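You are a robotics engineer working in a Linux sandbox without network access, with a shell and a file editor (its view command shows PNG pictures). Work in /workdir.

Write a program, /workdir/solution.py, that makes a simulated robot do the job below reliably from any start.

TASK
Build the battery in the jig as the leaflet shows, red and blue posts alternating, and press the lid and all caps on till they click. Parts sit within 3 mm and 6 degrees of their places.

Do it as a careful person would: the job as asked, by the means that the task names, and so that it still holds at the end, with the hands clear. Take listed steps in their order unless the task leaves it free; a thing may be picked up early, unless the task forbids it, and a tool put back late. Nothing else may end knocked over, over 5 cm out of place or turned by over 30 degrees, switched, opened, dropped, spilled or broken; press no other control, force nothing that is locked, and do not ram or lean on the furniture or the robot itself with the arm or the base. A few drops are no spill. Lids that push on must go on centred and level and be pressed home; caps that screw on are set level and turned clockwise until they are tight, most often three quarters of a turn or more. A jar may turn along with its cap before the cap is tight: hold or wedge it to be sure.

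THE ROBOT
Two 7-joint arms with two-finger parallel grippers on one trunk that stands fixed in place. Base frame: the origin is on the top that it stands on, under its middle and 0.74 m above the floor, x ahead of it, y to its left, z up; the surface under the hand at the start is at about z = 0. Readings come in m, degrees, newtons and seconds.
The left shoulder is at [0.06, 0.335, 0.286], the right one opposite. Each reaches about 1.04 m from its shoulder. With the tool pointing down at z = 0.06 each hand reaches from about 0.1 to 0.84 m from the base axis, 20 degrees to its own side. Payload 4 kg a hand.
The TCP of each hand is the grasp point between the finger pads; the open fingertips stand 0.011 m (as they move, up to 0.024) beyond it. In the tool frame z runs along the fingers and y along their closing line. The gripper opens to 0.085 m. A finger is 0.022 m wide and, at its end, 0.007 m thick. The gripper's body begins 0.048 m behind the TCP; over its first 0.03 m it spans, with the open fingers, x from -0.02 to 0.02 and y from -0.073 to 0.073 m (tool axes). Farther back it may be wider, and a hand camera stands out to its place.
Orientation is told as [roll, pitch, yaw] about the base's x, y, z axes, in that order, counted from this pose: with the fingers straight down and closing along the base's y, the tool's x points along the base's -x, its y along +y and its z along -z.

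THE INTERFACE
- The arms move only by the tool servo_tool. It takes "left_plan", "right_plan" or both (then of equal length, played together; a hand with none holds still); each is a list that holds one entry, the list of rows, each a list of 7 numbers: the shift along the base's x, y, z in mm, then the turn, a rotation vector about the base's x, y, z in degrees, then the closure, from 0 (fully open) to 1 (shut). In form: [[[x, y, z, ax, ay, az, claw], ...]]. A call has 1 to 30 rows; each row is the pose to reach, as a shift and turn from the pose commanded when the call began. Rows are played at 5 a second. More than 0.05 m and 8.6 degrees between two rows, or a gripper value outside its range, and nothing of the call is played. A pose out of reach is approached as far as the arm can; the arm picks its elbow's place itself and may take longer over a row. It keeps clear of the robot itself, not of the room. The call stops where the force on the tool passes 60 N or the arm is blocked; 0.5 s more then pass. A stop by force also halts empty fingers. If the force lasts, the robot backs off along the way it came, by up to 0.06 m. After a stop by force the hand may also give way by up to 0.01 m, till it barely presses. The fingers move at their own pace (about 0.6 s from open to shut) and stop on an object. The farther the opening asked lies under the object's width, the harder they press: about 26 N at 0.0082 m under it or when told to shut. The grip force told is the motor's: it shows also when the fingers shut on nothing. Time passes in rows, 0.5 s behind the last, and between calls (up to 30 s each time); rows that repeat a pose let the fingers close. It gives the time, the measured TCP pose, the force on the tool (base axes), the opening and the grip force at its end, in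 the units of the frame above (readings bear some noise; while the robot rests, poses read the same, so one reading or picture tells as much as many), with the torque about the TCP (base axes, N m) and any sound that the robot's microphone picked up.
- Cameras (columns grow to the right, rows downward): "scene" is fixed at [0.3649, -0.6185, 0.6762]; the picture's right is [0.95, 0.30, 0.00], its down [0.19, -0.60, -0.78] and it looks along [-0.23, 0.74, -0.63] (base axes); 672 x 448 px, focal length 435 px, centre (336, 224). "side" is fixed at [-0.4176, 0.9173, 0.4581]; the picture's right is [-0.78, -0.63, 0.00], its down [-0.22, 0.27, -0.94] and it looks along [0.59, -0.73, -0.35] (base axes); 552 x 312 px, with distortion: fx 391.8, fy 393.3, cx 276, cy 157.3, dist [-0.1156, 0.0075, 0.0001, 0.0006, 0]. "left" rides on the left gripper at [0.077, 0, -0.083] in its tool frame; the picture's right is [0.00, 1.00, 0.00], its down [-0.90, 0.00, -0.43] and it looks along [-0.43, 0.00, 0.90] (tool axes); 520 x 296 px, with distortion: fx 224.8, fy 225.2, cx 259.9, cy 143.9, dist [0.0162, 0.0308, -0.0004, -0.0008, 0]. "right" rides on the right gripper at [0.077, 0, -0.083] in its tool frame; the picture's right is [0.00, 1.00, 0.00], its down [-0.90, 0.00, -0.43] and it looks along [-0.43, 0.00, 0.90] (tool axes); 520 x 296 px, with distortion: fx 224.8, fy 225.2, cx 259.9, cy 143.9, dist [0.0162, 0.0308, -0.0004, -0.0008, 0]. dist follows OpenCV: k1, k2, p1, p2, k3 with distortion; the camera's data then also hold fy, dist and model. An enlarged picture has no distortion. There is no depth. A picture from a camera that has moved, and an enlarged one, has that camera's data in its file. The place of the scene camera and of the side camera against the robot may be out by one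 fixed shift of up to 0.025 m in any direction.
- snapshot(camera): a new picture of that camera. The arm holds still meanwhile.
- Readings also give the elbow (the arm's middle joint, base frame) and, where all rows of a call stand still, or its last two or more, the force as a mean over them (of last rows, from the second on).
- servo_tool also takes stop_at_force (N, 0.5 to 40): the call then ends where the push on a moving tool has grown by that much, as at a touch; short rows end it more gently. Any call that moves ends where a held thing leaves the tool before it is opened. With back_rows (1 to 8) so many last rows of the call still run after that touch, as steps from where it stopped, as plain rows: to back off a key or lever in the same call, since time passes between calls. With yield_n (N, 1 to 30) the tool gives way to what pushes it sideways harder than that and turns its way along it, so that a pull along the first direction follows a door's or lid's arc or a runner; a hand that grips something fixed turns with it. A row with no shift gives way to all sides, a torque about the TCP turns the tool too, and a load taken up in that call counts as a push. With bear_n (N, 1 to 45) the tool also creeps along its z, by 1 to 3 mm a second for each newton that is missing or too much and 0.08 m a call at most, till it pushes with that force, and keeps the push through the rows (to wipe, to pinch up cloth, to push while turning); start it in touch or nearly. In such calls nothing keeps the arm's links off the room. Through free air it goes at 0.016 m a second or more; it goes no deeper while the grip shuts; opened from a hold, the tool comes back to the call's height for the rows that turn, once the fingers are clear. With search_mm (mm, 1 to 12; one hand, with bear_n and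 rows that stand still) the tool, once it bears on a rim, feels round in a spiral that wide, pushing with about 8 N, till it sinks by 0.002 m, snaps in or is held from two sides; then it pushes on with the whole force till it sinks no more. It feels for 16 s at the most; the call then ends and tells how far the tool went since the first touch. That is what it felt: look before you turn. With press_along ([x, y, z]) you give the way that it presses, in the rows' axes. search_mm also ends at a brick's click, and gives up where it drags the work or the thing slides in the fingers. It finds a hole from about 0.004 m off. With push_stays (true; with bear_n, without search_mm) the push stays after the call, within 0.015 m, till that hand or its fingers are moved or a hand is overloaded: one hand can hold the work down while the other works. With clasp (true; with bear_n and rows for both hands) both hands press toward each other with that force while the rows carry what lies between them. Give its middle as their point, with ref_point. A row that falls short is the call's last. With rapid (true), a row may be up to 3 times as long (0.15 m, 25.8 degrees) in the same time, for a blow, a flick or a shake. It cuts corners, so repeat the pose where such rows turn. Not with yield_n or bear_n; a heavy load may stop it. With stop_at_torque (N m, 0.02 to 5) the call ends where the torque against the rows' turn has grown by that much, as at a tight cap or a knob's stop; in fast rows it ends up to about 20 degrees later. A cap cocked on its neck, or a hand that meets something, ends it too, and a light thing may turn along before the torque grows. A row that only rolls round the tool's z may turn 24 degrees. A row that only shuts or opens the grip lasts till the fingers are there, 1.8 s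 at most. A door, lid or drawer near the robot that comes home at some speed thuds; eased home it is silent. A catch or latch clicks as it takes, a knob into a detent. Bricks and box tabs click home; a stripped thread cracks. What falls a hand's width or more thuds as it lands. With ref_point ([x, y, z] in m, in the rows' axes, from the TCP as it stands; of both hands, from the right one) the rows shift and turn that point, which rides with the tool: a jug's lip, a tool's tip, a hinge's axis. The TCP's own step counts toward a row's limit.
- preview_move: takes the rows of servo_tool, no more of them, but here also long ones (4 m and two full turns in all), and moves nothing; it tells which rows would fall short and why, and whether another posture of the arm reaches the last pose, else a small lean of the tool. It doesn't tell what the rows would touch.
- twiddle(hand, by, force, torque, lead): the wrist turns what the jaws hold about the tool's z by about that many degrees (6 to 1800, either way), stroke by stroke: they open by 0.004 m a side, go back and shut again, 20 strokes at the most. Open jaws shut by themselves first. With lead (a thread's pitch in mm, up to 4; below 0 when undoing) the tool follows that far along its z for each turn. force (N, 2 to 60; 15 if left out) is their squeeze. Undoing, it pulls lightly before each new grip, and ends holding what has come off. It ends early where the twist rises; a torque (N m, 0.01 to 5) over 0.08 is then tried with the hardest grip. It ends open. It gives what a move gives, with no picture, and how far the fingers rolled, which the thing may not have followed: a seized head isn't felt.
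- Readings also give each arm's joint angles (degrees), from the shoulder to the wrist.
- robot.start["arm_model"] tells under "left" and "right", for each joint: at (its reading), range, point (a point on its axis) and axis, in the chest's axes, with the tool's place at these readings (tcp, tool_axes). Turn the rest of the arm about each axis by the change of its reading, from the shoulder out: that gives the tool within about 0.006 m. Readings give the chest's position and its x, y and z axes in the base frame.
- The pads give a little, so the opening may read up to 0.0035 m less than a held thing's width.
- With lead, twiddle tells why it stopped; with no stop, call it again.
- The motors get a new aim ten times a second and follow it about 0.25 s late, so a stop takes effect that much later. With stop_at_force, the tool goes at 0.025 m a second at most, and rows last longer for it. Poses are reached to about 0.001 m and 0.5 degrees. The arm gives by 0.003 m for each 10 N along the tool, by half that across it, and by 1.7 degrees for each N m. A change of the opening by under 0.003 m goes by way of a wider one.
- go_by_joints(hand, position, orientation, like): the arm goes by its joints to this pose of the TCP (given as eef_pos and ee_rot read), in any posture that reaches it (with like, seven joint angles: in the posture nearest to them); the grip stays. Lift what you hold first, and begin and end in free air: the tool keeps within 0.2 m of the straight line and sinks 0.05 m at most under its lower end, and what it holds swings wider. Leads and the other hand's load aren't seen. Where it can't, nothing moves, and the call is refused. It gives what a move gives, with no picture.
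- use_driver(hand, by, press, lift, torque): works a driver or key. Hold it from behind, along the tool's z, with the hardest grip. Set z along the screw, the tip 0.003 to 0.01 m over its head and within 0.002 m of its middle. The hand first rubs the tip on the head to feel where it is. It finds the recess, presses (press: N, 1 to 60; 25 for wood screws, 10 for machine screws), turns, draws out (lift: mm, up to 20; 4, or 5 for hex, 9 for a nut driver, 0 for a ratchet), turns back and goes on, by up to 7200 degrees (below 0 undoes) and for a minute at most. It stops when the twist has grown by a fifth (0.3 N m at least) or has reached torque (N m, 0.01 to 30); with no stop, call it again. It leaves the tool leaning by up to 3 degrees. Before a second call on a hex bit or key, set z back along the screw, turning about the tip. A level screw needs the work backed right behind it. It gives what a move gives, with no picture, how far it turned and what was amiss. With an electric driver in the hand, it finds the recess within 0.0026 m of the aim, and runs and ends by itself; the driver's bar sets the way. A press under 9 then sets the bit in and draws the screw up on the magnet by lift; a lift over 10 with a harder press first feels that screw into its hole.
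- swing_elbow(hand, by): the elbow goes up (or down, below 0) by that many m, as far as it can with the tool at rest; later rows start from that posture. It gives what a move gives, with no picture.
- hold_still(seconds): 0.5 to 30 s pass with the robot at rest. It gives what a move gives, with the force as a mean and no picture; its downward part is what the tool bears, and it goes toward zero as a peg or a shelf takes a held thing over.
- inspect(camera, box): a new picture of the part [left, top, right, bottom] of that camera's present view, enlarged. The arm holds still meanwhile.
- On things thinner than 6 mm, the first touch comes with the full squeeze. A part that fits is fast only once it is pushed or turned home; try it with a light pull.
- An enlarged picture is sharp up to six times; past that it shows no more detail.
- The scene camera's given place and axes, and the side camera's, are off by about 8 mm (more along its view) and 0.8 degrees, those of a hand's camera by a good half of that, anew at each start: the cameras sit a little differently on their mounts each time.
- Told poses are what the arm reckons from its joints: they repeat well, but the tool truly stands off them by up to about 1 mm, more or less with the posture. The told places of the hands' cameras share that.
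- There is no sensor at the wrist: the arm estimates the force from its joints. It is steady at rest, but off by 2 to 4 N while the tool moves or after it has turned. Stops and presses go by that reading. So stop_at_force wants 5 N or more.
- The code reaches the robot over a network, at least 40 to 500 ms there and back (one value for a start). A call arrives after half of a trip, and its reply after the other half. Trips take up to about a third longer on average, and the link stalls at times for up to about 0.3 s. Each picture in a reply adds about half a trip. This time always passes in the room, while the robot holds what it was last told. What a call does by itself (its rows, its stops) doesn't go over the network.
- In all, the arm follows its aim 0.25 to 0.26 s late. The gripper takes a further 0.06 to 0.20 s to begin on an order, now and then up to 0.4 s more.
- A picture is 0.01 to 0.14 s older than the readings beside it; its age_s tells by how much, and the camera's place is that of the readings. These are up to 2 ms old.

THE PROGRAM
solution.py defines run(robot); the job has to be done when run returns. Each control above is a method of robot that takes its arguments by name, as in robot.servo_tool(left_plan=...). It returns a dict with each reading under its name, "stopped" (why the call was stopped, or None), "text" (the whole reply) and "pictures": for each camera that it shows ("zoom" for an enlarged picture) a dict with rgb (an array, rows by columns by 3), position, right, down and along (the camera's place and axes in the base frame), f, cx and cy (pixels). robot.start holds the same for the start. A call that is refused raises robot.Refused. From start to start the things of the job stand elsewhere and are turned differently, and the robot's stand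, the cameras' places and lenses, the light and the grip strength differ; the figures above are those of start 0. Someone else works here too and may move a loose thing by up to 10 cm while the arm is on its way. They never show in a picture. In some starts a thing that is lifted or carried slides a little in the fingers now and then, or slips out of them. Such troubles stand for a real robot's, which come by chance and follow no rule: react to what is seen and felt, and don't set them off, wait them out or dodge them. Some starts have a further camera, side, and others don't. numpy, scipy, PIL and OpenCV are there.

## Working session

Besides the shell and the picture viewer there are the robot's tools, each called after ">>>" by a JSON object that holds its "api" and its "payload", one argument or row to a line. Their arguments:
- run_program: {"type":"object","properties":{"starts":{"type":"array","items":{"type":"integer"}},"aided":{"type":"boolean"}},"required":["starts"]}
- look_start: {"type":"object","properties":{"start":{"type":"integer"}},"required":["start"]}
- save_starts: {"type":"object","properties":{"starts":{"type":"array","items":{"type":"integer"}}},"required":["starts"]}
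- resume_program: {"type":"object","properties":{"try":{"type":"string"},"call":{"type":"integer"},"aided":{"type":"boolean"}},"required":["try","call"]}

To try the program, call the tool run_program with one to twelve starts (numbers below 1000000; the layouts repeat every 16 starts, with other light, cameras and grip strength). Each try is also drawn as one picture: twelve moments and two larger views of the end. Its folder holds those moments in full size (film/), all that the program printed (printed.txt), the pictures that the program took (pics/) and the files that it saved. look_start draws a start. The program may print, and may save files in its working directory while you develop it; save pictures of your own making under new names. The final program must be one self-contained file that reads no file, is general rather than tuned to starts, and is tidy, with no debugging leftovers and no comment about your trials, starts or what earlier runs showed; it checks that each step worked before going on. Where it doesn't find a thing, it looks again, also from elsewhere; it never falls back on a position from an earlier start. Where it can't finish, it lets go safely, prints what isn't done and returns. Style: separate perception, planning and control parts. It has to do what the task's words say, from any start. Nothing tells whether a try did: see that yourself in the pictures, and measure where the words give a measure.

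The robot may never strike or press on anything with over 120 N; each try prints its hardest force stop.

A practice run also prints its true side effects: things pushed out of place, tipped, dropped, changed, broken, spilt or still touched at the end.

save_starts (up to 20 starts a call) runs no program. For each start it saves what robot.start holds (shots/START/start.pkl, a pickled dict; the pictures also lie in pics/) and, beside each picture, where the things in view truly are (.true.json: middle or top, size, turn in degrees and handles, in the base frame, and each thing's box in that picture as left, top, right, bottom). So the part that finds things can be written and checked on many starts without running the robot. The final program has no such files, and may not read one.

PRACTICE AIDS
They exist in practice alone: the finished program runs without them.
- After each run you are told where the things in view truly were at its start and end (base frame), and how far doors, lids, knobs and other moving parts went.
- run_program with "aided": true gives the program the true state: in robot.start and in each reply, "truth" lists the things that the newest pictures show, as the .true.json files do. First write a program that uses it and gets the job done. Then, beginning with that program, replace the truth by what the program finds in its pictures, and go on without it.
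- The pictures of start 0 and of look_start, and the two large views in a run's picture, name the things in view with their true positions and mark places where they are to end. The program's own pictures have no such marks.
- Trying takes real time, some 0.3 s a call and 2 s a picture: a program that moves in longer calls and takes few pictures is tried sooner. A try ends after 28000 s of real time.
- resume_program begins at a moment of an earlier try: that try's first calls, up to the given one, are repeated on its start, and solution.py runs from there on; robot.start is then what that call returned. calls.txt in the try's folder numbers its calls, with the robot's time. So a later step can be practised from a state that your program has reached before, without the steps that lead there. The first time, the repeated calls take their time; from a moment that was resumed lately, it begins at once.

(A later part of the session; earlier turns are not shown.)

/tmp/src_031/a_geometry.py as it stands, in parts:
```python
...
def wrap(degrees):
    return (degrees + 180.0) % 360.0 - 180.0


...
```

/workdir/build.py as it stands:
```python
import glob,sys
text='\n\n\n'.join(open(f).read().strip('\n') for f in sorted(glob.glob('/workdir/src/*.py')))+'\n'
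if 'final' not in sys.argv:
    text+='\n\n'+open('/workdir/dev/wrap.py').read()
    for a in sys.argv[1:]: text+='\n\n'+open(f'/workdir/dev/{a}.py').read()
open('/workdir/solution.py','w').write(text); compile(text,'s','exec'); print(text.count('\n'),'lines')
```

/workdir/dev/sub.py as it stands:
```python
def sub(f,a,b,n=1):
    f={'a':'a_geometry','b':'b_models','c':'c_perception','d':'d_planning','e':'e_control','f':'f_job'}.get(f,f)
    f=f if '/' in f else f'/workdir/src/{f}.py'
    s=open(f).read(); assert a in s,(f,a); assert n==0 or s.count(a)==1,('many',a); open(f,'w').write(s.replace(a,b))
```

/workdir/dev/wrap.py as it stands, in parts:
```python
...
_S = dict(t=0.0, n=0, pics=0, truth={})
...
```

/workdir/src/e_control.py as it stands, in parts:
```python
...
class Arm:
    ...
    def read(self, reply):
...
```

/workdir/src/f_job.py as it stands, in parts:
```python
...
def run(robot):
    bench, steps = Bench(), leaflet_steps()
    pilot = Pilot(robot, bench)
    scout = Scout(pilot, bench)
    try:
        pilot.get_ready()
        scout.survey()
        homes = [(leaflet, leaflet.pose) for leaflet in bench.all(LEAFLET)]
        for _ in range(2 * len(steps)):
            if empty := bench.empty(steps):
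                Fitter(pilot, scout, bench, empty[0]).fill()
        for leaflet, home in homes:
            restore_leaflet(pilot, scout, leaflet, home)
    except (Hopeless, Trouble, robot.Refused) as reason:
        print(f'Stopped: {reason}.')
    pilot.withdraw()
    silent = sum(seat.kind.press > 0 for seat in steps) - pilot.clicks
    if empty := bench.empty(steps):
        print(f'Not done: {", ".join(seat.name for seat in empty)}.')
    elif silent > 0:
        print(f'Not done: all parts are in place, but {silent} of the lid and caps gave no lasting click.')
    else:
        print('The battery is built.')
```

```bash
cd /workdir; for s in 1 4; do echo == $s; grep  "TRUTH\|take\|put \|TROUBLE\|refit\|set_fingers\|leaflet \[" runs/034_start$s/log.txt | cut -c1-170 | sed -n '12,60p'; done
```

```text
== 1
260s #143   refit  lid sup 0.98 [319.8 147.4 78.0 yaw 179.8 tilt 89.8] moved [-0.8  1.9 -0.7] [-0.2  0.2  0.2]  err [-0.1  1.4 -0.9] true tilt 90 yaw -90.0
265s #145 set_fingers 0.0 -> 6.4 F [0.5, -0.9, 1.7] 
267s #146 put left bench [320.0 144.5 44.0 yaw -0.0 tilt 180.0] lean 30
281s #151   refit held lid sup 0.94 [320.9 146.2 75.1 yaw 0.2 tilt 178.9] moved [ 1.   1.4 -0.4] [-0.5  0.3  0.6]  err [ 0.5  1.  -0.9] true tilt 179 yaw 90.0
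287s #154 set_fingers 15.4 -> 14.7 F [-1.0, 1.1, -0.5] 
288s #157   refit  lid sup 0.72 [319.2 143.3 39.9 yaw 0.3 tilt 179.9] moved [-0.8 -1.1 -0.1] [-0.2  0.1 -0.3]  err [1.2 0.3 0.9] true tilt 179 yaw 90.0
288s #158 TRUTH -1 battery lid [0.318, 0.143, 0.019] 179 90.0
320s #178 take right lid [323.4 143.3 45.8 yaw 0.9 tilt 171.9] w 6 lean 18 in tool [ -2.8 -43.9  10.2]
372s #187   refit  lid sup 0.73 [318.9 144.2 45.7 yaw 2.5 tilt 171.8] moved [-4.5  0.9 -0.1] [-0.6  0.3 -1.6]  err [3.8 0.9 6.9] true tilt 179 yaw 90.0
377s #189 set_fingers 0.0 -> 2.8 F [2.9, 1.3, 2.1] 
379s #190 set_fingers 18.4 -> 17.9 F [1.9, 1.1, 1.7] 
379s #190 __init__ TROUBLE the fingers did not close as planned 
380s #191 take left lid [318.9 144.2 45.8 yaw 2.5 tilt 171.8] w 6 lean 35 in tool [-2.3 43.9 11.8]
403s #198   refit  lid sup 0.64 NONE moved [0. 0. 0.] [ 0. -0. -0.]  err [2.8 0.9 7. ] true tilt 179 yaw 90.0
403s #198 __init__ TROUBLE a lid is not where it was 
433s #214 take right lid [319.5 143.1 40.0 yaw 0.0 tilt 180.0] w 6 lean 15 in tool [ -2.8 -43.9  10.2]
457s #220   refit  lid sup 0.86 [319.0 143.8 39.9 yaw 0.0 tilt 179.8] moved [-0.5  0.7 -0.1] [-0.1 -0.2  0. ]  err [-0.1  0.9  0.9] true tilt 179 yaw 90.0
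461s #222 set_fingers 0.0 -> 6.4 F [-1.1, 2.3, -2.2] 
464s #223 put right bench [340.0 -95.5 82.7 yaw 180.0 tilt 90.0] lean 75
478s #228   refit held lid sup 0.93 [338.4 -93.7 114.4 yaw 178.7 tilt 90.0] moved [-1.3  2.3  0.2] [-1.4 -0.1 -0.1]  err [-1.1  2.3 -0.6] true tilt 90 yaw 3.0
484s #231 set_fingers 15.4 -> 14.7 F [-1.2, -2.2, 2.2] 
485s #234   refit  lid sup 0.96 [341.1 -95.6 77.9 yaw -179.9 tilt 89.8] moved [ 1.1 -0.1 -0.8] [0.2 0.2 0.1]  err [-0.9  2.4 -1. ] true tilt 90 yaw -89.0
485s #235 TRUTH put battery lid [0.342, -0.078, 0.079] 90 -89.0
485s #235 take left lid [341.1 -95.6 78.7 yaw -179.9 tilt 90.0] w 28 lean 75 in tool [ 8.5 -6.  54.6]
509s #243   refit  lid sup 0.97 [343.2 -99.3 78.4 yaw -179.6 tilt 90.1] moved [ 2.  -3.7 -0.3] [ 0.3  0.1 -0.1]  err [ 1.  -1.3 -0.6] true tilt 90 yaw -89.0
514s #245 set_fingers 0.0 -> 28.1 F [-1.6, -0.2, -0.4] 
534s #251 set_fingers 43.1 -> 43.7 F [0.4, -0.3, -0.7] 
541s #254 leaflet [394.0 88.5 -0.4 yaw 2.9 tilt 0.0]
559s #259 set_fingers 0.0 -> 2.8 F [0.3, 0.8, 0.1] 
563s #261 set_fingers 30.0 -> 29.9 F [-0.8, -0.7, 0.1] 
564s #262 leaflet [441.4 112.1 0.0 yaw 8.2 tilt 0.2]
== 4
261s #147   refit  lid sup 0.97 [380.4 -261.9 78.2 yaw 179.7 tilt 89.7] moved [ 0.8  1.3 -0.5] [-0.2  0.3  0.4]  err [ 1.5  0.1 -0.8] true tilt 90 yaw -90.0
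266s #149 set_fingers 0.0 -> 6.5 F [-0.9, -1.0, 1.0] 
268s #150 put right bench [380.0 -264.3 44.0 yaw 180.0 tilt 180.0] lean 45
274s #153   refit held lid sup 0.95 [380.4 -265.5 73.4 yaw 179.3 tilt 179.0] moved [ 0.9 -1.7 -1.5] [0.5 0.7 0.8]  err [ 0.5 -2.2 -0.6] true tilt 179 yaw -90.0
280s #156 set_fingers 15.5 -> 16.0 F [-2.1, -1.9, 0.2] 
282s #159   refit  lid sup 0.75 [380.2 -263.9 40.1 yaw -179.4 tilt 179.5] moved [0.2 0.4 0.1] [-0.4 -0.5 -0.4]  err [ 0.2 -2.   1.1] true tilt 179 yaw -89.0
282s #160 TRUTH -1 battery lid [0.38, -0.262, 0.019] 179 -89.0
308s #179 take right lid [379.6 -262.9 41.4 yaw 0.8 tilt 177.6] w 6 lean 35 in tool [ -2.3 -43.9  11.8]
331s #183   refit  lid sup 0.77 [381.9 -262.6 40.8 yaw 1.6 tilt 177.3] moved [ 2.3  0.3 -0.6] [-0.7 -0.4 -0.5]  err [ 2.8 -0.7  1.8] true tilt 179 yaw -89.0
337s #185 set_fingers 0.0 -> 6.5 F [1.0, 0.9, 1.6] 
339s #186 put right bench [380.0 -84.3 82.7 yaw 180.0 tilt 90.0] lean 55
347s #190   refit held lid sup 0.94 [380.5 -88.9 114.1 yaw 179.3 tilt 89.4] moved [ 0.8 -4.7 -0.7] [-0.5  0.5  0.5]  err [ 0.3 -0.9 -0.6] true tilt 90 yaw -67.0
354s #193 set_fingers 15.5 -> 16.0 F [0.4, 0.0, 0.6] 
355s #196   refit  lid sup 0.97 [380.1 -84.9 78.0 yaw 179.6 tilt 89.8] moved [ 0.1 -0.6 -0.7] [-0.3  0.2  0.4]  err [-0.  -1.9 -0.9] true tilt 90 yaw 90.0
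355s #197 TRUTH put battery lid [0.38, -0.103, 0.079] 90 90.0
355s #197 take right lid [380.1 -84.9 78.7 yaw 179.6 tilt 90.0] w 28 lean 75 in tool [ 8.5  6.  54.6]
365s #202   refit  lid sup 0.98 [381.1 -83.3 78.4 yaw 0.1 tilt 90.2] moved [ 0.9  1.6 -0.3] [ -46.2    1.3 -173.9]  err [ 1.1 -0.3 -0.6] true tilt 90 yaw 90.0
365s #202 take right lid [381.1 -83.3 78.7 yaw 0.1 tilt 90.0] w 28 lean 75 in tool [ 8.5 -6.  54.6]
367s #205   refit  lid sup 0.98 [381.1 -83.1 78.3 yaw 0.0 tilt 90.2] moved [ 0.1  0.2 -0.4] [-0.   0.2  0. ]  err [ 1.1 -0.1 -0.8] true tilt 90 yaw 90.0
372s #207 set_fingers 0.0 -> 27.9 F [-1.4, 0.4, 0.6] 
389s #214 set_fingers 42.9 -> 42.8 F [0.1, -1.1, 0.1] 
396s #217 leaflet [401.8 296.2 -0.4 yaw -4.5 tilt 0.0]
415s #222 set_fingers 0.0 -> 3.2 F [-1.0, 0.6, 3.0] 
420s #224 set_fingers 30.0 -> 30.0 F [0.1, 0.8, -1.0] 
422s #225 leaflet [452.2 311.9 0.3 yaw 1.2 tilt 0.1]
```

```bash
cd /workdir && python3 - <<'E'
exec(open('dev/sub.py').read())
sub('f',"""    except (Hopeless, Trouble, robot.Refused) as reason:
        print(f'Stopped: {reason}.')""","""    except Exception as reason:
        print(f'Stopped: {reason}.')""")
w=open('dev/wrap.py').read()
if '_print = print' not in w:
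    w+='''_print = print
def print(*a, **k):
    if a and str(a[0]).startswith('Stopped'): _print(traceback.format_exc(), file=_S.get('log', sys.stdout))
    _print(*a, **k)
'''
open('dev/wrap.py','w').write(w)
E
python3 build.py
```

```text
2376 lines
```

>>> {"api": "run_program", "payload": {
  "starts": [88,89,90,91,92,93,94,95,96,97,98,99]
}}

```text
start 88: the program ran to its end; ended at 1359 s after 595 calls; force stops 0; side effects: none; picture: runs/035_start88/film.png
truly, at the start (base frame, m): plate group middle [0.17, 0.61, 0.05], turned -90.0 degrees; plate group middle [0.17, 0.562, 0.05], turned -90.0 degrees; plate group middle [0.17, 0.514, 0.05], turned -90.0 degrees; plate group middle [0.17, 0.466, 0.05], turned -90.0 degrees; plate group middle [0.17, 0.418, 0.05], turned -90.0 degrees; plate group middle [0.17, 0.37, 0.05], turned -90.0 degrees; cell link middle [0.023, -0.202, 0.005], turned -153.0 degrees; cell link middle [0.307, 0.201, 0.005], turned -87.0 degrees; cell link middle [0.004, -0.148, 0.005], turned -37.0 degrees; cell link middle [0.154, -0.254, 0.008], turned -80.0 degrees; cell link middle [0.353, -0.059, 0.005], turned 155.0 degrees; battery lid middle [0.375, -0.213, 0.02], turned 10.0 degrees; vent cap middle [0.263, 0.033, 0.017], turned -71.0 degrees; vent cap middle [0.057, 0.193, 0.011], turned -100.0 degrees; vent cap middle [0.224, -0.066, 0.011], turned 27.0 degrees; vent cap middle [0.004, 0.115, 0.011], turned 113.0 degrees
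truly, at the end (base frame, m): plate group middle [0.201, 0.262, 0.055], turned -91.0 degrees; plate group middle [0.201, 0.213, 0.055], turned -90.0 degrees; plate group middle [0.201, 0.164, 0.055], turned -90.0 degrees; plate group middle [0.201, 0.237, 0.055], turned 90.0 degrees; cell link middle [0.178, 0.177, 0.091], turned -90.0 degrees; cell link middle [0.178, 0.225, 0.091], turned 90.0 degrees; cell link middle [0.223, 0.249, 0.091], turned -90.0 degrees; battery lid middle [0.201, 0.201, 0.097], turned -90.0 degrees; vent cap middle [0.207, 0.213, 0.118], turned -65.0 degrees; vent cap middle [0.207, 0.188, 0.118], turned -126.0 degrees; vent cap middle [0.207, 0.164, 0.118], turned 51.0 degrees; vent cap middle [0.207, 0.237, 0.118], turned 90.0 degrees; vent cap middle [0.207, 0.139, 0.118], turned -57.0 degrees; vent cap middle [0.207, 0.262, 0.118], turned -163.0 degrees; red terminal cover middle [0.171, 0.262, 0.115], turned -136.0 degrees; blue terminal cover middle [0.171, 0.139, 0.115], turned 143.0 degrees
cell link 4-5: a cell link has been slid out of a corner
blue terminal cap: a blue terminal cap is not where it was
The battery is built.

start 89: the program ran to its end; ended at 1398 s after 654 calls; force stops 0; side effects: none; picture: runs/035_start89/film.png
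truly, at the start (base frame, m): plate group middle [0.17, 0.31, 0.05], turned -90.0 degrees; plate group middle [0.17, 0.262, 0.05], turned -90.0 degrees; plate group middle [0.17, 0.214, 0.05], turned -90.0 degrees; plate group middle [0.17, 0.166, 0.05], turned -90.0 degrees; plate group middle [0.17, 0.118, 0.05], turned -90.0 degrees; plate group middle [0.17, 0.07, 0.05], turned -90.0 degrees; cell link middle [0.144, -0.225, 0.008], turned 172.0 degrees; cell link middle [0.307, 0.057, 0.005], turned -12.0 degrees; cell link middle [0.042, -0.127, 0.005], turned -58.0 degrees; cell link middle [0.225, -0.232, 0.008], turned 178.0 degrees; cell link middle [0.32, -0.098, 0.005], turned -60.0 degrees; battery lid middle [0.348, -0.52, 0.02], turned 120.0 degrees; vent cap middle [0.281, -0.163, 0.011], turned 149.0 degrees; vent cap middle [0.024, -0.461, 0.011], turned 4.0 degrees; vent cap middle [0.347, -0.232, 0.011], turned 98.0 degrees; vent cap middle [0.139, -0.307, 0.017], turned 99.0 degrees
truly, at the end (base frame, m): plate group middle [0.2, -0.112, 0.055], turned 90.0 degrees; plate group middle [0.201, -0.064, 0.055], turned 89.0 degrees; plate group middle [0.2, -0.161, 0.055], turned 89.0 degrees; plate group middle [0.2, -0.087, 0.055], turned -90.0 degrees; plate group middle [0.2, -0.137, 0.055], turned -90.0 degrees; plate group middle [0.201, -0.038, 0.055], turned -90.0 degrees; cell link middle [0.178, -0.125, 0.091], turned 90.0 degrees; cell link middle [0.222, -0.1, 0.091], turned -90.0 degrees; cell link middle [0.178, -0.076, 0.091], turned 90.0 degrees; cell link middle [0.222, -0.149, 0.091], turned -91.0 degrees; battery lid middle [0.2, -0.1, 0.097], turned -90.0 degrees; vent cap middle [0.207, -0.063, 0.118], turned 115.0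 degrees; vent cap middle [0.206, -0.161, 0.118], turned -158.0 degrees; vent cap middle [0.207, -0.039, 0.118], turned 94.0 degrees; vent cap middle [0.206, -0.137, 0.118], turned 19.0 degrees; vent cap middle [0.206, -0.112, 0.118], turned -60.0 degrees
plate group in cell 3: a plate group has slipped out of the fingers
plate group in cell 3: a plate group has slipped out of the fingers
plate group in cell 5: a plate group has slipped out of the fingers
plate group in cell 5: a plate group has slipped out of the fingers
plate group in cell 6: a plate group is not where it was
cell link 3-4: a cell link has gone
cell link 2-3: a cell link has slipped out of the fingers
cell link 2-3: a cell link has slipped out of the fingers
The battery is built.

start 90: the program ran to its end; ended at 977 s after 478 calls; force stops 0; side effects: none; picture: runs/035_start90/film.png
truly, at the start (base frame, m): plate group middle [0.17, 0.21, 0.05], turned -90.0 degrees; plate group middle [0.17, 0.162, 0.05], turned -90.0 degrees; plate group middle [0.17, 0.114, 0.05], turned -90.0 degrees; plate group middle [0.17, 0.066, 0.05], turned -90.0 degrees; plate group middle [0.17, 0.018, 0.05], turned -90.0 degrees; plate group middle [0.17, -0.03, 0.05], turned -90.0 degrees; cell link middle [0.31, -0.273, 0.005], turned -35.0 degrees; cell link middle [0.178, -0.083, 0.01], turned 83.0 degrees; cell link middle [0.241, -0.483, 0.005], turned -132.0 degrees; cell link middle [0.012, -0.63, 0.005], turned -28.0 degrees; cell link middle [0.014, -0.164, 0.005], turned 144.0 degrees; battery lid middle [0.274, -0.669, 0.02], turned 88.0 degrees; vent cap middle [0.095, -0.196, 0.011], turned 13.0 degrees; vent cap middle [0.232, -0.55, 0.011], turned -139.0 degrees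; vent cap middle [0.089, -0.267, 0.011], turned 98.0 degrees; vent cap middle [0.322, -0.324, 0.011], turned -34.0 degrees
truly, at the end (base frame, m): plate group middle [0.2, -0.262, 0.055], turned 90.0 degrees; plate group middle [0.2, -0.213, 0.055], turned 90.0 degrees; plate group middle [0.2, -0.163, 0.055], turned 90.0 degrees; plate group middle [0.201, -0.237, 0.055], turned -90.0 degrees; plate group middle [0.2, -0.187, 0.055], turned -90.0 degrees; plate group middle [0.201, -0.139, 0.055], turned -90.0 degrees; cell link middle [0.222, -0.151, 0.091], turned -90.0 degrees; cell link middle [0.178, -0.225, 0.091], turned -90.0 degrees; cell link middle [0.178, -0.175, 0.091], turned 90.0 degrees; cell link middle [0.222, -0.201, 0.091], turned 90.0 degrees; battery lid middle [0.2, -0.2, 0.097], turned -90.0 degrees; vent cap middle [0.206, -0.164, 0.118], turned 70.0 degrees; vent cap middle [0.206, -0.213, 0.118], turned -56.0 degrees; vent cap middle [0.207, -0.262, 0.118], turned -39.0 degrees; vent cap middle [0.206, -0.139, 0.118], turned -32.0 degrees; vent cap middle [0.206, -0.188, 0.118], turned 179.0 degrees
lid: a lid has gone
The battery is built.

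start 91: the program ran to its end; ended at 1059 s after 407 calls; force stops 0; side effects: none; picture: runs/035_start91/film.png
truly, at the start (base frame, m): plate group middle [0.17, 0.61, 0.05], turned -90.0 degrees; plate group middle [0.17, 0.562, 0.05], turned -90.0 degrees; plate group middle [0.17, 0.514, 0.05], turned -90.0 degrees; plate group middle [0.17, 0.466, 0.05], turned -90.0 degrees; plate group middle [0.17, 0.418, 0.05], turned -90.0 degrees; plate group middle [0.17, 0.37, 0.05], turned -90.0 degrees; cell link middle [0.091, 0.119, 0.005], turned -157.0 degrees; cell link middle [0.057, 0.232, 0.005], turned 0.0 degrees; cell link middle [0.333, 0.268, 0.005], turned 128.0 degrees; cell link middle [0.048, 0.173, 0.005], turned -140.0 degrees; cell link middle [0.295, 0.331, 0.005], turned -20.0 degrees; battery lid middle [0.269, -0.124, 0.02], turned -90.0 degrees; vent cap middle [0.355, -0.065, 0.011], turned -101.0 degrees; vent cap middle [-0.003, -0.217, 0.011], turned 115.0 degrees; vent cap middle [0.305, 0.158, 0.011], turned 94.0 degrees; vent cap middle [0.037, -0.194, 0.011], turned 68.0 degrees
truly, at the end (base frame, m): plate group middle [0.199, 0.262, 0.055], turned -90.0 degrees; plate group middle [0.199, 0.213, 0.055], turned -90.0 degrees; plate group middle [0.199, 0.163, 0.055], turned -90.0 degrees; plate group middle [0.2, 0.238, 0.055], turned 90.0 degrees; plate group middle [0.2, 0.188, 0.055], turned 90.0 degrees; plate group middle [0.199, 0.139, 0.055], turned 90.0 degrees; cell link middle [0.222, 0.152, 0.091], turned 90.0 degrees; cell link middle [0.068, 0.281, 0.005], turned -1.0 degrees; cell link middle [0.221, 0.249, 0.091], turned 90.0 degrees; cell link middle [0.222, 0.2, 0.091],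 turned -89.0 degrees; cell link middle [0.177, 0.225, 0.091], turned -89.0 degrees; battery lid middle [0.269, -0.124, 0.02], turned -90.0 degrees; vent cap middle [0.355, -0.065, 0.011], turned -101.0 degrees; vent cap middle [-0.003, -0.217, 0.011], turned 115.0 degrees; vent cap middle [0.305, 0.158, 0.011], turned 94.0 degrees; vent cap middle [0.037, -0.194, 0.011], turned 68.0 degrees
plate group in cell 1: a plate group has slipped out of the fingers
plate group in cell 1: the part came down on something
cell link 1-2: a cell link has slipped out of the fingers
cell link 4-5: a cell link is not where it was
Stopped: no hand gets at a cell link.
Not done: cell link 4-5, lid, vent cap of cell 1, vent cap of cell 2, vent cap of cell 3, vent cap of cell 4, vent cap of cell 5, vent cap of cell 6, red terminal cap, blue terminal cap.

start 92: the program ran to its end; ended at 1075 s after 534 calls; force stops 0; side effects: none; picture: runs/035_start92/film.png
truly, at the start (base frame, m): plate group middle [0.17, 0.21, 0.05], turned -90.0 degrees; plate group middle [0.17, 0.162, 0.05], turned -90.0 degrees; plate group middle [0.17, 0.114, 0.05], turned -90.0 degrees; plate group middle [0.17, 0.066, 0.05], turned -90.0 degrees; plate group middle [0.17, 0.018, 0.05], turned -90.0 degrees; plate group middle [0.17, -0.03, 0.05], turned -90.0 degrees; cell link middle [0.244, -0.375, 0.019], turned 46.0 degrees; cell link middle [0.199, -0.503, 0.005], turned 46.0 degrees; cell link middle [0.168, -0.32, 0.008], turned -171.0 degrees; cell link middle [0.0, -0.573, 0.005], turned 135.0 degrees; cell link middle [0.358, -0.267, 0.005], turned 175.0 degrees; battery lid middle [0.338, -0.509, 0.02], turned -175.0 degrees; vent cap middle [0.094, -0.22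, 0.011], turned 147.0 degrees; vent cap middle [0.039, -0.196, 0.011], turned 107.0 degrees; vent cap middle [0.019, -0.674, 0.011], turned 125.0 degrees; vent cap middle [0.124, -0.73, 0.011], turned -98.0 degrees
truly, at the end (base frame, m): plate group middle [0.2, -0.262, 0.055], turned 90.0 degrees; plate group middle [0.199, -0.212, 0.055], turned 90.0 degrees; plate group middle [0.2, -0.164, 0.055], turned 90.0 degrees; plate group middle [0.2, -0.237, 0.055], turned -90.0 degrees; plate group middle [0.2, -0.139, 0.055], turned -90.0 degrees; plate group middle [0.2, -0.188, 0.055], turned -90.0 degrees; cell link middle [0.222, -0.2, 0.091], turned 90.0 degrees; cell link middle [0.178, -0.176, 0.091], turned -90.0 degrees; cell link middle [0.178, -0.225, 0.091], turned 90.0 degrees; cell link middle [0.223, -0.25, 0.091], turned -91.0 degrees; cell link middle [0.223, -0.152, 0.091], turned -89.0 degrees; battery lid middle [0.2, -0.201, 0.099], turned -90.0 degrees; vent cap middle [0.207, -0.262, 0.119], turned 83.0 degrees; vent cap middle [0.206, -0.164, 0.119], turned 137.0 degrees; vent cap middle [0.207, -0.213, 0.119], turned -149.0 degrees; vent cap middle [0.206, -0.189, 0.119], turned 16.0 degrees
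cell link 3-4: a cell link is not where it was
cell link 4-5: the left arm was held up: stopped in row 3 (left hand): the held thing left the tool; the commanded pose is now the measured one
cell link 4-5: a cell link is not where it was
lid: a lid is not where it was
The battery is built.

start 93: the program ran to its end; ended at 925 s after 448 calls; force stops 0; side effects: none; picture: runs/035_start93/film.png
truly, at the start (base frame, m): plate group middle [0.17, 0.31, 0.05], turned -90.0 degrees; plate group middle [0.17, 0.262, 0.05], turned -90.0 degrees; plate group middle [0.17, 0.214, 0.05], turned -90.0 degrees; plate group middle [0.17, 0.166, 0.05], turned -90.0 degrees; plate group middle [0.17, 0.118, 0.05], turned -90.0 degrees; plate group middle [0.17, 0.07, 0.05], turned -90.0 degrees; cell link middle [0.295, -0.335, 0.005], turned 68.0 degrees; cell link middle [0.078, -0.14, 0.005], turned 63.0 degrees; cell link middle [0.219, 0.019, 0.01], turned -45.0 degrees; cell link middle [0.022, -0.145, 0.005], turned -113.0 degrees; cell link middle [0.302, 0.06, 0.005], turned -51.0 degrees; battery lid middle [0.392, -0.447, 0.02], turned 19.0 degrees; vent cap middle [0.237, -0.362, 0.011], turned -156.0 degrees; vent cap middle [0.135, -0.274, 0.017], turned 97.0 degrees; vent cap middle [0.267, -0.469, 0.011], turned 129.0 degrees; vent cap middle [0.12, -0.197, 0.011], turned 14.0 degrees
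truly, at the end (base frame, m): plate group middle [0.199, -0.162, 0.055], turned 90.0 degrees; plate group middle [0.2, -0.113, 0.055], turned 90.0 degrees; plate group middle [0.2, -0.137, 0.055], turned -90.0 degrees; plate group middle [0.2, -0.088, 0.055], turned -90.0 degrees; plate group middle [0.2, -0.039, 0.055], turned -90.0 degrees; cell link middle [0.222, -0.051, 0.091], turned -90.0 degrees; battery lid middle [0.2, -0.1, 0.097], turned -90.0 degrees; vent cap middle [0.206, -0.039, 0.118], turned -154.0 degrees; vent cap middle [0.206, -0.137, 0.118], turned 128.0 degrees; vent cap middle [0.206, -0.162, 0.118], turned 169.0 degrees; vent cap middle [0.206, -0.113, 0.118], turned -155.0 degrees; vent cap middle [0.206, -0.064, 0.118], turned 21.0 degrees; vent cap middle [0.206, -0.088, 0.118], turned 131.0 degrees; red terminal cover middle [0.17, -0.039, 0.115], turned -28.0 degrees; blue terminal cover middle [0.17, -0.162, 0.115], turned -28.0 degrees
The battery is built.

start 94: the program ran to its end; ended at 1052 s after 571 calls; force stops 0; side effects: none; picture: runs/035_start94/film.png
truly, at the start (base frame, m): plate group middle [0.17, 0.31, 0.05], turned -90.0 degrees; plate group middle [0.17, 0.262, 0.05], turned -90.0 degrees; plate group middle [0.17, 0.214, 0.05], turned -90.0 degrees; plate group middle [0.17, 0.166, 0.05], turned -90.0 degrees; plate group middle [0.17, 0.118, 0.05], turned -90.0 degrees; plate group middle [0.17, 0.07, 0.05], turned -90.0 degrees; cell link middle [0.307, -0.257, 0.013], turned 157.0 degrees; cell link middle [0.133, -0.066, 0.013], turned -90.0 degrees; cell link middle [0.368, -0.478, 0.005], turned 136.0 degrees; cell link middle [0.033, -0.086, 0.005], turned 55.0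 degrees; cell link middle [0.086, -0.585, 0.005], turned -17.0 degrees; battery lid middle [0.269, -0.419, 0.02], turned -90.0 degrees; vent cap middle [0.302, -0.151, 0.011], turned -57.0 degrees; vent cap middle [0.086, -0.063, 0.011], turned 21.0 degrees; vent cap middle [0.018, -0.221, 0.011], turned -60.0 degrees; vent cap middle [0.157, -0.219, 0.009], turned -3.0 degrees
truly, at the end (base frame, m): plate group middle [0.2, -0.161, 0.055], turned 90.0 degrees; plate group middle [0.201, -0.112, 0.055], turned 90.0 degrees; plate group middle [0.201, -0.062, 0.055], turned 90.0 degrees; plate group middle [0.2, -0.136, 0.055], turned -90.0 degrees; plate group middle [0.2, -0.087, 0.055], turned -90.0 degrees; plate group middle [0.2, -0.038, 0.055], turned -90.0 degrees; cell link middle [0.223, -0.1, 0.091], turned 89.0 degrees; cell link middle [0.178, -0.075, 0.091], turned -90.0 degrees; cell link middle [0.222, -0.05, 0.091], turned 90.0 degrees; cell link middle [0.03, -0.021, 0.005], turned 61.0 degrees; cell link middle [0.222, -0.148, 0.091], turned 90.0 degrees; battery lid middle [0.269, -0.419, 0.02], turned -90.0 degrees; vent cap middle [0.302, -0.151, 0.011], turned -57.0 degrees; vent cap middle [0.086, -0.063, 0.011], turned 21.0 degrees; vent cap middle [0.018, -0.221, 0.011], turned -60.0 degrees; vent cap middle [0.157, -0.219, 0.009], turned -3.0 degrees
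cell link 5-6: a cell link has gone
Stopped: no cell link is to be seen.
Not done: cell link 4-5, lid, vent cap of cell 1, vent cap of cell 2, vent cap of cell 3, vent cap of cell 4, vent cap of cell 5, vent cap of cell 6, red terminal cap, blue terminal cap.

start 95: the program ran to its end; ended at 982 s after 452 calls; force stops 0; side effects: none; picture: runs/035_start95/film.png
truly, at the start (base frame, m): plate group middle [0.17, 0.21, 0.05], turned -90.0 degrees; plate group middle [0.17, 0.162, 0.05], turned -90.0 degrees; plate group middle [0.17, 0.114, 0.05], turned -90.0 degrees; plate group middle [0.17, 0.066, 0.05], turned -90.0 degrees; plate group middle [0.17, 0.018, 0.05], turned -90.0 degrees; plate group middle [0.17, -0.03, 0.05], turned -90.0 degrees; cell link middle [0.296, -0.074, 0.005], turned -63.0 degrees; cell link middle [0.359, -0.356, 0.005], turned -142.0 degrees; cell link middle [0.317, -0.258, 0.005], turned 42.0 degrees; cell link middle [0.024, -0.185, 0.005], turned -3.0 degrees; cell link middle [0.07, -0.126, 0.005], turned -156.0 degrees; battery lid middle [0.24, -0.516, 0.02], turned 102.0 degrees; vent cap middle [0.031, -0.611, 0.011], turned -172.0 degrees; vent cap middle [0.146, -0.417, 0.014], turned 73.0 degrees; vent cap middle [0.212, -0.721, 0.011], turned 19.0 degrees; vent cap middle [0.354, -0.526, 0.011], turned -106.0 degrees
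truly, at the end (base frame, m): plate group middle [0.201, -0.261, 0.055], turned 90.0 degrees; plate group middle [0.2, -0.212, 0.055], turned 90.0 degrees; plate group middle [0.2, -0.163, 0.055], turned 90.0 degrees; plate group middle [0.201, -0.236, 0.055], turned -89.0 degrees; plate group middle [0.2, -0.187, 0.055], turned -90.0 degrees; cell link middle [0.178, -0.225, 0.091], turned -90.0 degrees; cell link middle [0.223, -0.2, 0.091], turned 90.0 degrees; cell link middle [0.223, -0.249, 0.091], turned 90.0 degrees; cell link middle [0.222, -0.151, 0.091], turned -90.0 degrees; battery lid middle [0.2, -0.2, 0.097], turned -90.0 degrees; vent cap middle [0.206, -0.212, 0.118], turned -72.0 degrees; vent cap middle [0.207, -0.261, 0.118], turned -113.0 degrees; vent cap middle [0.206, -0.163, 0.118], turned 89.0 degrees; vent cap middle [0.206, -0.138, 0.118], turned -69.0 degrees; vent cap middle [0.206, -0.187, 0.118], turned 90.0 degrees; vent cap middle [0.206, -0.236, 0.118], turned -9.0 degrees
The battery is built.

start 96: the program ran to its end; ended at 1331 s after 547 calls; force stops 0; side effects: none; picture: runs/035_start96/film.png
truly, at the start (base frame, m): plate group middle [0.17, 0.61, 0.05], turned -90.0 degrees; plate group middle [0.17, 0.562, 0.05], turned -90.0 degrees; plate group middle [0.17, 0.514, 0.05], turned -90.0 degrees; plate group middle [0.17, 0.466, 0.05], turned -90.0 degrees; plate group middle [0.17, 0.418, 0.05], turned -90.0 degrees; plate group middle [0.17, 0.37, 0.05], turned -90.0 degrees; cell link middle [0.304, 0.122, 0.005], turned 37.0 degrees; cell link middle [0.307, -0.021, 0.005], turned -125.0 degrees; cell link middle [0.047, 0.212, 0.005], turned -150.0 degrees; cell link middle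 [0.05, 0.097, 0.005], turned -166.0 degrees; cell link middle [0.166, 0.032, 0.017], turned 108.0 degrees; battery lid middle [0.314, -0.179, 0.02], turned -76.0 degrees; vent cap middle [0.008, 0.154, 0.011], turned 88.0 degrees; vent cap middle [0.161, -0.302, 0.011], turned 94.0 degrees; vent cap middle [-0.008, -0.127, 0.011], turned 141.0 degrees; vent cap middle [0.366, 0.043, 0.011], turned 80.0 degrees
truly, at the end (base frame, m): plate group middle [0.201, 0.261, 0.055], turned -90.0 degrees; plate group middle [0.2, 0.212, 0.055], turned -90.0 degrees; plate group middle [0.2, 0.163, 0.055], turned -90.0 degrees; plate group middle [0.201, 0.237, 0.055], turned 90.0 degrees; plate group middle [0.201, 0.188, 0.055], turned 90.0 degrees; plate group middle [0.2, 0.139, 0.055], turned 90.0 degrees; cell link middle [0.223, 0.2, 0.091], turned -90.0 degrees; cell link middle [0.178, 0.225, 0.091], turned -90.0 degrees; cell link middle [0.222, 0.249, 0.091], turned -90.0 degrees; cell link middle [0.222, 0.151, 0.091], turned -90.0 degrees; battery lid middle [0.2, 0.201, 0.097], turned -90.0 degrees; vent cap middle [0.206, 0.262, 0.118], turned 71.0 degrees; vent cap middle [0.206, 0.139, 0.118], turned -38.0 degrees; vent cap middle [0.206, 0.164, 0.118], turned 50.0 degrees; vent cap middle [0.206, 0.213, 0.118], turned 111.0 degrees; vent cap middle [0.206, 0.188, 0.118], turned 83.0 degrees
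The battery is built.

start 97: the program ran to its end; ended at 1178 s after 534 calls; force stops 0; side effects: none; picture: runs/035_start97/film.png
truly, at the start (base frame, m): plate group middle [0.17, 0.41, 0.05], turned -90.0 degrees; plate group middle [0.17, 0.362, 0.05], turned -90.0 degrees; plate group middle [0.17, 0.314, 0.05], turned -90.0 degrees; plate group middle [0.17, 0.266, 0.05], turned -90.0 degrees; plate group middle [0.17, 0.218, 0.05], turned -90.0 degrees; plate group middle [0.17, 0.17, 0.05], turned -90.0 degrees; cell link middle [0.286, -0.135, 0.012], turned -90.0 degrees; cell link middle [0.169, -0.219, 0.005], turned -176.0 degrees; cell link middle [0.479, -0.245, 0.005], turned 63.0 degrees; cell link middle [0.197, -0.311, 0.005], turned 133.0 degrees; cell link middle [0.058, -0.093, 0.005], turned 15.0 degrees; battery lid middle [0.27, -0.335, 0.02], turned -90.0 degrees; vent cap middle [0.163, -0.132, 0.014], turned -86.0 degrees; vent cap middle [0.112, -0.235, 0.011], turned -117.0 degrees; vent cap middle [0.03, -0.463, 0.011], turned 153.0 degrees; vent cap middle [0.197, -0.255, 0.011], turned 175.0 degrees
truly, at the end (base frame, m): plate group middle [0.2, 0.036, 0.055], turned 90.0 degrees; plate group middle [0.201, -0.012, 0.055], turned 90.0 degrees; plate group middle [0.2, -0.061, 0.055], turned 90.0 degrees; plate group middle [0.2, -0.037, 0.055], turned -90.0 degrees; plate group middle [0.2, 0.011, 0.055], turned -90.0 degrees; plate group middle [0.2, 0.061, 0.055], turned -90.0 degrees; cell link middle [0.223, 0.0, 0.091], turned 91.0 degrees; cell link middle [0.178, -0.025, 0.091], turned 90.0 degrees; cell link middle [0.222, 0.049, 0.091], turned 91.0 degrees; cell link middle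 [0.223, -0.049, 0.091], turned 89.0 degrees; cell link middle [0.178, 0.024, 0.091], turned 90.0 degrees; battery lid middle [0.2, 0.0, 0.097], turned -90.0 degrees; vent cap middle [0.206, -0.061, 0.118], turned -93.0 degrees; vent cap middle [0.206, -0.012, 0.118], turned 133.0 degrees; vent cap middle [0.206, -0.037, 0.118], turned -33.0 degrees; vent cap middle [0.206, 0.061, 0.118], turned -164.0 degrees
The battery is built.

start 98: the program ran to its end; ended at 1334 s after 589 calls; force stops 0; side effects: none; picture: runs/035_start98/film.png
truly, at the start (base frame, m): plate group middle [0.17, 0.56, 0.05], turned -90.0 degrees; plate group middle [0.17, 0.512, 0.05], turned -90.0 degrees; plate group middle [0.17, 0.464, 0.05], turned -90.0 degrees; plate group middle [0.17, 0.416, 0.05], turned -90.0 degrees; plate group middle [0.17, 0.368, 0.05], turned -90.0 degrees; plate group middle [0.17, 0.32, 0.05], turned -90.0 degrees; cell link middle [0.09, 0.103, 0.005], turned 57.0 degrees; cell link middle [0.008, -0.261, 0.005], turned 2.0 degrees; cell link middle [0.223, 0.03, 0.005], turned 164.0 degrees; cell link middle [0.31, -0.282, 0.005], turned -173.0 degrees; cell link middle [0.058, 0.245, 0.005], turned 164.0 degrees; battery lid middle [0.289, -0.154, 0.02], turned -87.0 degrees; vent cap middle [0.201, -0.13, 0.009], turned -89.0 degrees; vent cap middle [0.128, 0.003, 0.017], turned -15.0 degrees; vent cap middle [0.098, 0.046, 0.011], turned -139.0 degrees; vent cap middle [0.313, 0.115, 0.011], turned 100.0 degrees
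truly, at the end (base frame, m): plate group middle [0.2, 0.188, 0.055], turned 90.0 degrees; plate group middle [0.2, 0.138, 0.055], turned 90.0 degrees; plate group middle [0.2, 0.09, 0.055], turned 90.0 degrees; cell link middle [0.178, 0.176, 0.091], turned 90.0 degrees; cell link middle [0.178, 0.127, 0.091], turned 90.0 degrees; cell link middle [0.223, 0.2, 0.091], turned 90.0 degrees; cell link middle [0.222, 0.102, 0.091], turned 90.0 degrees; battery lid middle [0.2, 0.151, 0.097], turned -90.0 degrees; vent cap middle [0.206, 0.114, 0.118], turned -86.0 degrees; vent cap middle [0.206, 0.212, 0.118], turned -16.0 degrees; vent cap middle [0.206, 0.187, 0.118], turned -113.0 degrees; vent cap middle [0.206, 0.089, 0.118], turned 70.0 degrees; vent cap middle [0.206, 0.138, 0.118], turned 91.0 degrees; vent cap middle [0.206, 0.163, 0.118], turned -38.0 degrees; red terminal cover middle [0.17, 0.212, 0.115], turned 65.0 degrees; blue terminal cover middle [0.17, 0.089, 0.115], turned 44.0 degrees
The battery is built.

start 99: the program ran to its end; ended at 1286 s after 516 calls; force stops 0; side effects: none; picture: runs/035_start99/film.png
truly, at the start (base frame, m): plate group middle [0.17, 0.31, 0.05], turned -90.0 degrees; plate group middle [0.17, 0.262, 0.05], turned -90.0 degrees; plate group middle [0.17, 0.214, 0.05], turned -90.0 degrees; plate group middle [0.17, 0.166, 0.05], turned -90.0 degrees; plate group middle [0.17, 0.118, 0.05], turned -90.0 degrees; plate group middle [0.17, 0.07, 0.05], turned -90.0 degrees; cell link middle [0.016, -0.223, 0.005], turned 172.0 degrees; cell link middle [0.154, 0.031, 0.005], turned 1.0 degrees; cell link middle [0.255, -0.581, 0.005], turned -89.0 degrees; cell link middle [0.289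, 0.054, 0.005], turned 147.0 degrees; cell link middle [0.101, -0.086, 0.005], turned 72.0 degrees; battery lid middle [0.371, -0.459, 0.02], turned -177.0 degrees; vent cap middle [0.179, -0.304, 0.017], turned -3.0 degrees; vent cap middle [0.086, -0.193, 0.011], turned -81.0 degrees; vent cap middle [0.019, -0.566, 0.011], turned -28.0 degrees; vent cap middle [0.09, -0.152, 0.011], turned -127.0 degrees
truly, at the end (base frame, m): plate group middle [0.2, -0.113, 0.055], turned 90.0 degrees; plate group middle [0.2, -0.064, 0.055], turned 90.0 degrees; plate group middle [0.2, -0.138, 0.055], turned -90.0 degrees; plate group middle [0.2, -0.089, 0.055], turned -90.0 degrees; plate group middle [0.2, -0.039, 0.055], turned -90.0 degrees; cell link middle [0.177, -0.076, 0.091], turned 90.0 degrees; cell link middle [0.222, -0.149, 0.091], turned -90.0 degrees; cell link middle [0.222, -0.052, 0.091], turned 90.0 degrees; battery lid middle [0.2, -0.101, 0.097], turned -90.0 degrees; vent cap middle [0.206, -0.088, 0.118], turned 2.0 degrees; vent cap middle [0.206, -0.064, 0.118], turned -57.0 degrees; vent cap middle [0.206, -0.113, 0.118], turned 122.0 degrees; vent cap middle [0.206, -0.162, 0.118], turned -94.0 degrees; vent cap middle [0.206, -0.137, 0.118], turned 173.0 degrees; vent cap middle [0.206, -0.039, 0.118], turned -134.0 degrees; red terminal cover middle [0.17, -0.04, 0.115], turned 148.0 degrees
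The battery is built.
```

```bash
cd /workdir; awk '/advance cell link 4-5/{f=1} f' runs/035_start92/log.txt | grep -v " go \|swing" | cut -c1-250 | head -90
```

```text
582s #306 advance cell link 4-5
582s #306 take right cell link [168.7 -320.3 7.8 yaw 8.6 tilt 90.0] w 41 lean 60 in tool [-4.   0.  21.2]
603s #311   refit  cell link sup 1.00 [169.4 -320.2 7.1 yaw 8.6 tilt 90.1] moved [ 0.8  0.1 -0.6] [-0.1 -0.1 -0. ] 
608s #313 set_fingers 0.0 -> 41.0 F [1.5, 0.2, -0.2] 
610s #314 advance cell link 4-5
610s #314 put right bench [300.0 -10.9 9.0 yaw -135.0 tilt 180.0] lean 30
621s #317   refit held cell link sup 0.99 [299.0 -8.3 45.5 yaw -134.7 tilt 179.4] moved [-1.4  2.5 -0.6] [ 0.  -0.5 -0. ] 
625s #319   reply [0.3117, -0.0229, 0.025] F [2.4, 1.1, -0.4] w 0.041 stopped in row 9 (right hand): the force on the tool changed by as much as was asked; the commanded pose now lies on the row's line, as far along as the tool got
625s #319 lower off [-0.1  0.1 -0.5] 
626s #320 set_fingers 50.0 -> 49.9 F [2.1, 1.3, -0.9] 
628s #322   refit  cell link sup 0.78 [304.9 -16.3 8.1 yaw -134.9 tilt 179.5] moved [ 4.9 -5.4 -0.4] [-0.1  0.5 -0.1] 
628s #322 advance cell link 4-5
628s #322 take left cell link [304.9 -16.3 8.1 yaw -134.9 tilt 180.0] w 16 lean 0 in tool [ 0.   0.  20.8]
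642s #326   refit  cell link sup 0.85 [300.7 -14.4 8.0 yaw -134.6 tilt 179.9] moved [-4.2  1.8 -0.1] [ 0.  -0.1 -0.3] 
647s #328 set_fingers 0.0 -> 16.0 F [0.1, 1.0, -1.3] 
649s #329 __init__ TROUBLE a cell link has slipped out of the fingers 
650s #330   reply [0.3023, -0.0163, 0.072] F [0.6, -0.4, 1.0] w 0.0 stopped in row 3 (left hand): the held thing left the tool; the commanded pose is now the measured one
650s #330 __init__ TROUBLE the left arm was held up: stopped in row 3 (left hand): the held thing left the tool; the commanded pose is now the measured one 
650s #330 advance cell link 4-5
650s #330 take left cell link [300.4 -15.7 46.1 yaw -134.1 tilt 180.0] w 16 lean 0 in tool [-0.  -0.  20.8]
654s #333   refit  cell link sup 0.42 NONE moved [0. 0. 0.] [ 0. -0.  0.] 
654s #333 __init__ TROUBLE a cell link is not where it was 
654s #333 advance cell link 4-5
671s #346 find_small yellow [300. -15.   6.] views [342, 344, 346] cell link [300.7 -15.2 3.0 yaw 46.1 tilt 0.1] 0.94 cpu 1.5
671s #346 add cell link [300.7 -15.2 5.0 yaw 46.1 tilt 0.0] 
671s #346 take left cell link [300.7 -15.2 5.0 yaw 46.1 tilt 0.0] w 16 lean 0 in tool [ 0.   0.  20.8]
675s #348   refit  cell link sup 1.00 [301.2 -15.4 5.0 yaw 46.0 tilt 0.2] moved [ 0.5 -0.2  0. ] [-0.   0.2  0.2] 
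680s #350 set_fingers 0.0 -> 16.0 F [-0.6, 0.3, -0.8] 
682s #351 advance cell link 4-5
682s #351 put left seat [177.8 -225.5 90.1 yaw 90.1 tilt 0.0] lean 0
687s #354   refit held cell link sup 0.97 [177.7 -226.6 126.9 yaw 90.6 tilt 0.1] moved [ 0.9 -1.1 -1.1] [-0.1 -0.3 -0.8] 
687s #355   refit  case sup 1.00 [200.4 -200.9 1.0 yaw 0.0 tilt 0.0] moved [ 0.5 -0.   0.9] [-0.   0.   0.1] 
692s #357   reply [0.1778, -0.2247, 0.1117] F [0.4, 0.0, 1.1] w 0.016 stopped in row 11 (left hand): the force on the tool changed by as much as was asked; the commanded pose now lies on the row's line, as far along as the tool got
692s #357 lower off [-0.1 -0.3 -1.5] 
693s #358 set_fingers 25.0 -> 25.7 F [0.3, 0.0, 0.4] 
694s #360   refit  cell link sup 0.96 [178.5 -224.8 90.9 yaw 89.8 tilt 0.2] moved [0.3 0.7 0.5] [-0.   0.2  0.2] 
694s #360 advance cell link 4-5
694s #360 fill DONE cell link 4-5 clicks 0 cpu 16.7
694s #360 advance lid
694s #360 take right lid [339.8 -509.7 0.0 yaw -84.5 tilt 0.0] w 28 lean 15 in tool [-8.5  6.  54.6]
708s #366   refit  lid sup 0.95 [340.1 -509.1 -0.3 yaw -84.5 tilt 0.1] moved [ 0.4  0.7 -0.3] [0.1 0.  0. ] 
713s #368 set_fingers 0.0 -> 28.1 F [2.7, 2.6, -1.2] 
715s #369 advance lid
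715s #369 put right seat [199.9 -200.9 77.4 yaw 0.1 tilt 0.0] lean 15
726s #371   refit held lid sup 0.97 [199.8 -201.6 108.4 yaw -0.0 tilt 0.3] moved [ 1.  -0.9 -0.7] [0.2 0.3 0.2] 
726s #372   refit  case sup 0.00 NONE moved [0. 0. 0.] [ 0.  0. -0.] 
730s #374   reply [0.2061, -0.1926, 0.1352] F [-1.9, 1.8, 0.7] w 0.0281 stopped in row 7 (right hand): the force on the tool changed by as much as was asked; the commanded pose now lies on the row's line, as far along as the tool got
730s #374 lower off [0.5 1.2 2. ] 
734s #375   reply [0.2058, -0.1924, 0.1321] F [-0.6, 2.9, -0.2] w 0.0281 stopped in row 17 (right hand): the force on the tool changed by as much as was asked; the commanded pose now lies on the row's line, as far along as the tool got
736s #376 set_fingers 37.1 -> 36.7 F [0.2, -0.2, 1.3] 
737s #378   refit  lid sup 0.98 [200.7 -199.8 77.4 yaw 0.0 tilt 0.2] moved [0.8 1.1 1.1] [0.  0.2 0.1] 
737s #378 advance lid
737s #378 press lid [200.7 -199.7 77.4 yaw 0.0 tilt 0.0] 29 N
754s #383   reply [0.1822, -0.1998, 0.1353] F [-0.3, 2.2, -0.2] w 0.0 heard: snap | stopped in row 12 (left hand): the force on the tool changed by as much as was asked; the commanded pose now lies on the row's line, as far along as the tool got
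759s #384   reply [0.1819, -0.2002, 0.1352] F [-1.0, 1.2, 1.4] w 0.0 stopped in row 22 (left hand): the force on the tool changed by as much as was asked; the commanded pose now lies on the row's line, as far along as the tool got
761s #386   refit  lid sup 0.56 NONE moved [0. 0. 0.] [-0.  0.  0.] 
761s #386 __init__ TROUBLE a lid is not where it was 
761s #386 advance lid
774s #394 find_marked lid [0.97] cpu 1.5
774s #394 add lid [199.7 -202.1 77.0 yaw 0.1 tilt 0.0] 
774s #394 fill DONE lid clicks 1 cpu 11.2
774s #394 advance vent cap of cell 1
774s #394 take left vent cap [57.8 -149.6 11.0 yaw -27.6 tilt 0.0] w 18 lean 0 in tool [-0.   0.  25.2]
782s #396   refit  vent cap sup 1.00 [56.0 -149.5 11.2 yaw -27.6 tilt 0.0] moved [-1.8  0.1  0.2] [-0.  0.  0.] 
786s #398 set_fingers 0.0 -> 17.9 F [0.5, -1.5, -0.3] 
789s #399 advance vent cap of cell 1
789s #399 put left seat [205.6 -140.6 116.8 yaw -14.9 tilt 0.0] lean 0
792s #401   refit held vent cap sup 0.97 [204.8 -140.4 150.7 yaw -14.9 tilt 0.8] moved [-0.4 -0.1  0.3] [-0.2  0.8 -0. ] 
792s #402   refit  lid sup 0.96 [199.6 -200.9 77.2 yaw 0.3 tilt 0.0] moved [-0.1  1.2  0.1] [-0.   0.  -0.2] 
796s #404   reply [0.206, -0.1401, 0.1459] F [0.1, -0.9, 0.0] w 0.0179 stopped in row 7 (left hand): the force on the tool changed by as much as was asked; the commanded pose now lies on the row's line, as far along as the tool got
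796s #404 lower off [ 0.4 -0.3  3.8] 
800s #405   reply [0.2057, -0.1404, 0.1447] F [0.2, -0.2, 0.1] w 0.0179 heard: snap | stopped in row 16 (left hand): the force on the tool changed by as much as was asked; the commanded pose now lies on the row's line, as far along as the tool got
801s #406 set_fingers 26.9 -> 26.5 F [0.4, -0.5, -0.4] 
803s #408   refit  vent cap sup 1.00 [205.3 -140.3 119.9 yaw -14.7 tilt 0.0] moved [ 0.  -1.   0.2] [-0.  0. -0.] 
803s #408 advance vent cap of cell 1
803s #408 fill DONE vent cap of cell 1 clicks 2 cpu 3.1
803s #408 advance vent cap of cell 2
803s #408 take left vent cap [39.7 -195.8 11.0 yaw -44.9 tilt 0.0] w 18 lean 0 in tool [ 0.   0.  25.2]
807s #410   refit  vent cap sup 1.00 [38.0 -195.7 11.1 yaw -44.9 tilt 0.0] moved [-1.7  0.1  0.1] [ 0.  0. -0.] 
812s #412 set_fingers 0.0 -> 17.9 F [-0.2, 0.3, -0.1] 
814s #413 advance vent cap of cell 2
814s #413 put left seat [205.6 -165.2 116.8 yaw -14.9 tilt 0.0] lean 0
818s #415   refit held vent cap sup 0.93 [205.2 -165.0 151.6 yaw -14.9 tilt 0.4] moved [-0.6 -0.1  0.7] [ 0.1  0.2 -0. ] 
818s #416   refit  lid sup 0.99 [199.8 -200.8 77.1 yaw 0.3 tilt 0.0] moved [0.1 1.3 0.1] [-0.   0.  -0.1] 
822s #418   reply [0.2056, -0.165, 0.1456] F [-1.0, 0.0, 0.4] w 0.0179 stopped in row 6 (left hand): the force on the tool changed by as much as was asked; the commanded pose now lies on the row's line, as far along as the tool got
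822s #418 lower off [-0.6 -0.9  4.1] 
826s #419   reply [0.2057, -0.1648, 0.1445] F [0.1, 0.0, -0.3] w 0.0179 heard: snap | stopped in row 18 (left hand): the force on the tool changed by as much as was asked; the commanded pose now lies on the row's line, as far along as the tool got
828s #420 set_fingers 26.9 -> 26.5 F [0.4, -0.3, -1.0] 
829s #422   refit  vent cap sup 0.98 [205.7 -165.2 120.1 yaw -14.7 tilt 0.0] moved [ 0.1 -1.3  0.1] [ 0.  0. -0.] 
829s #422 advance vent cap of cell 2
```

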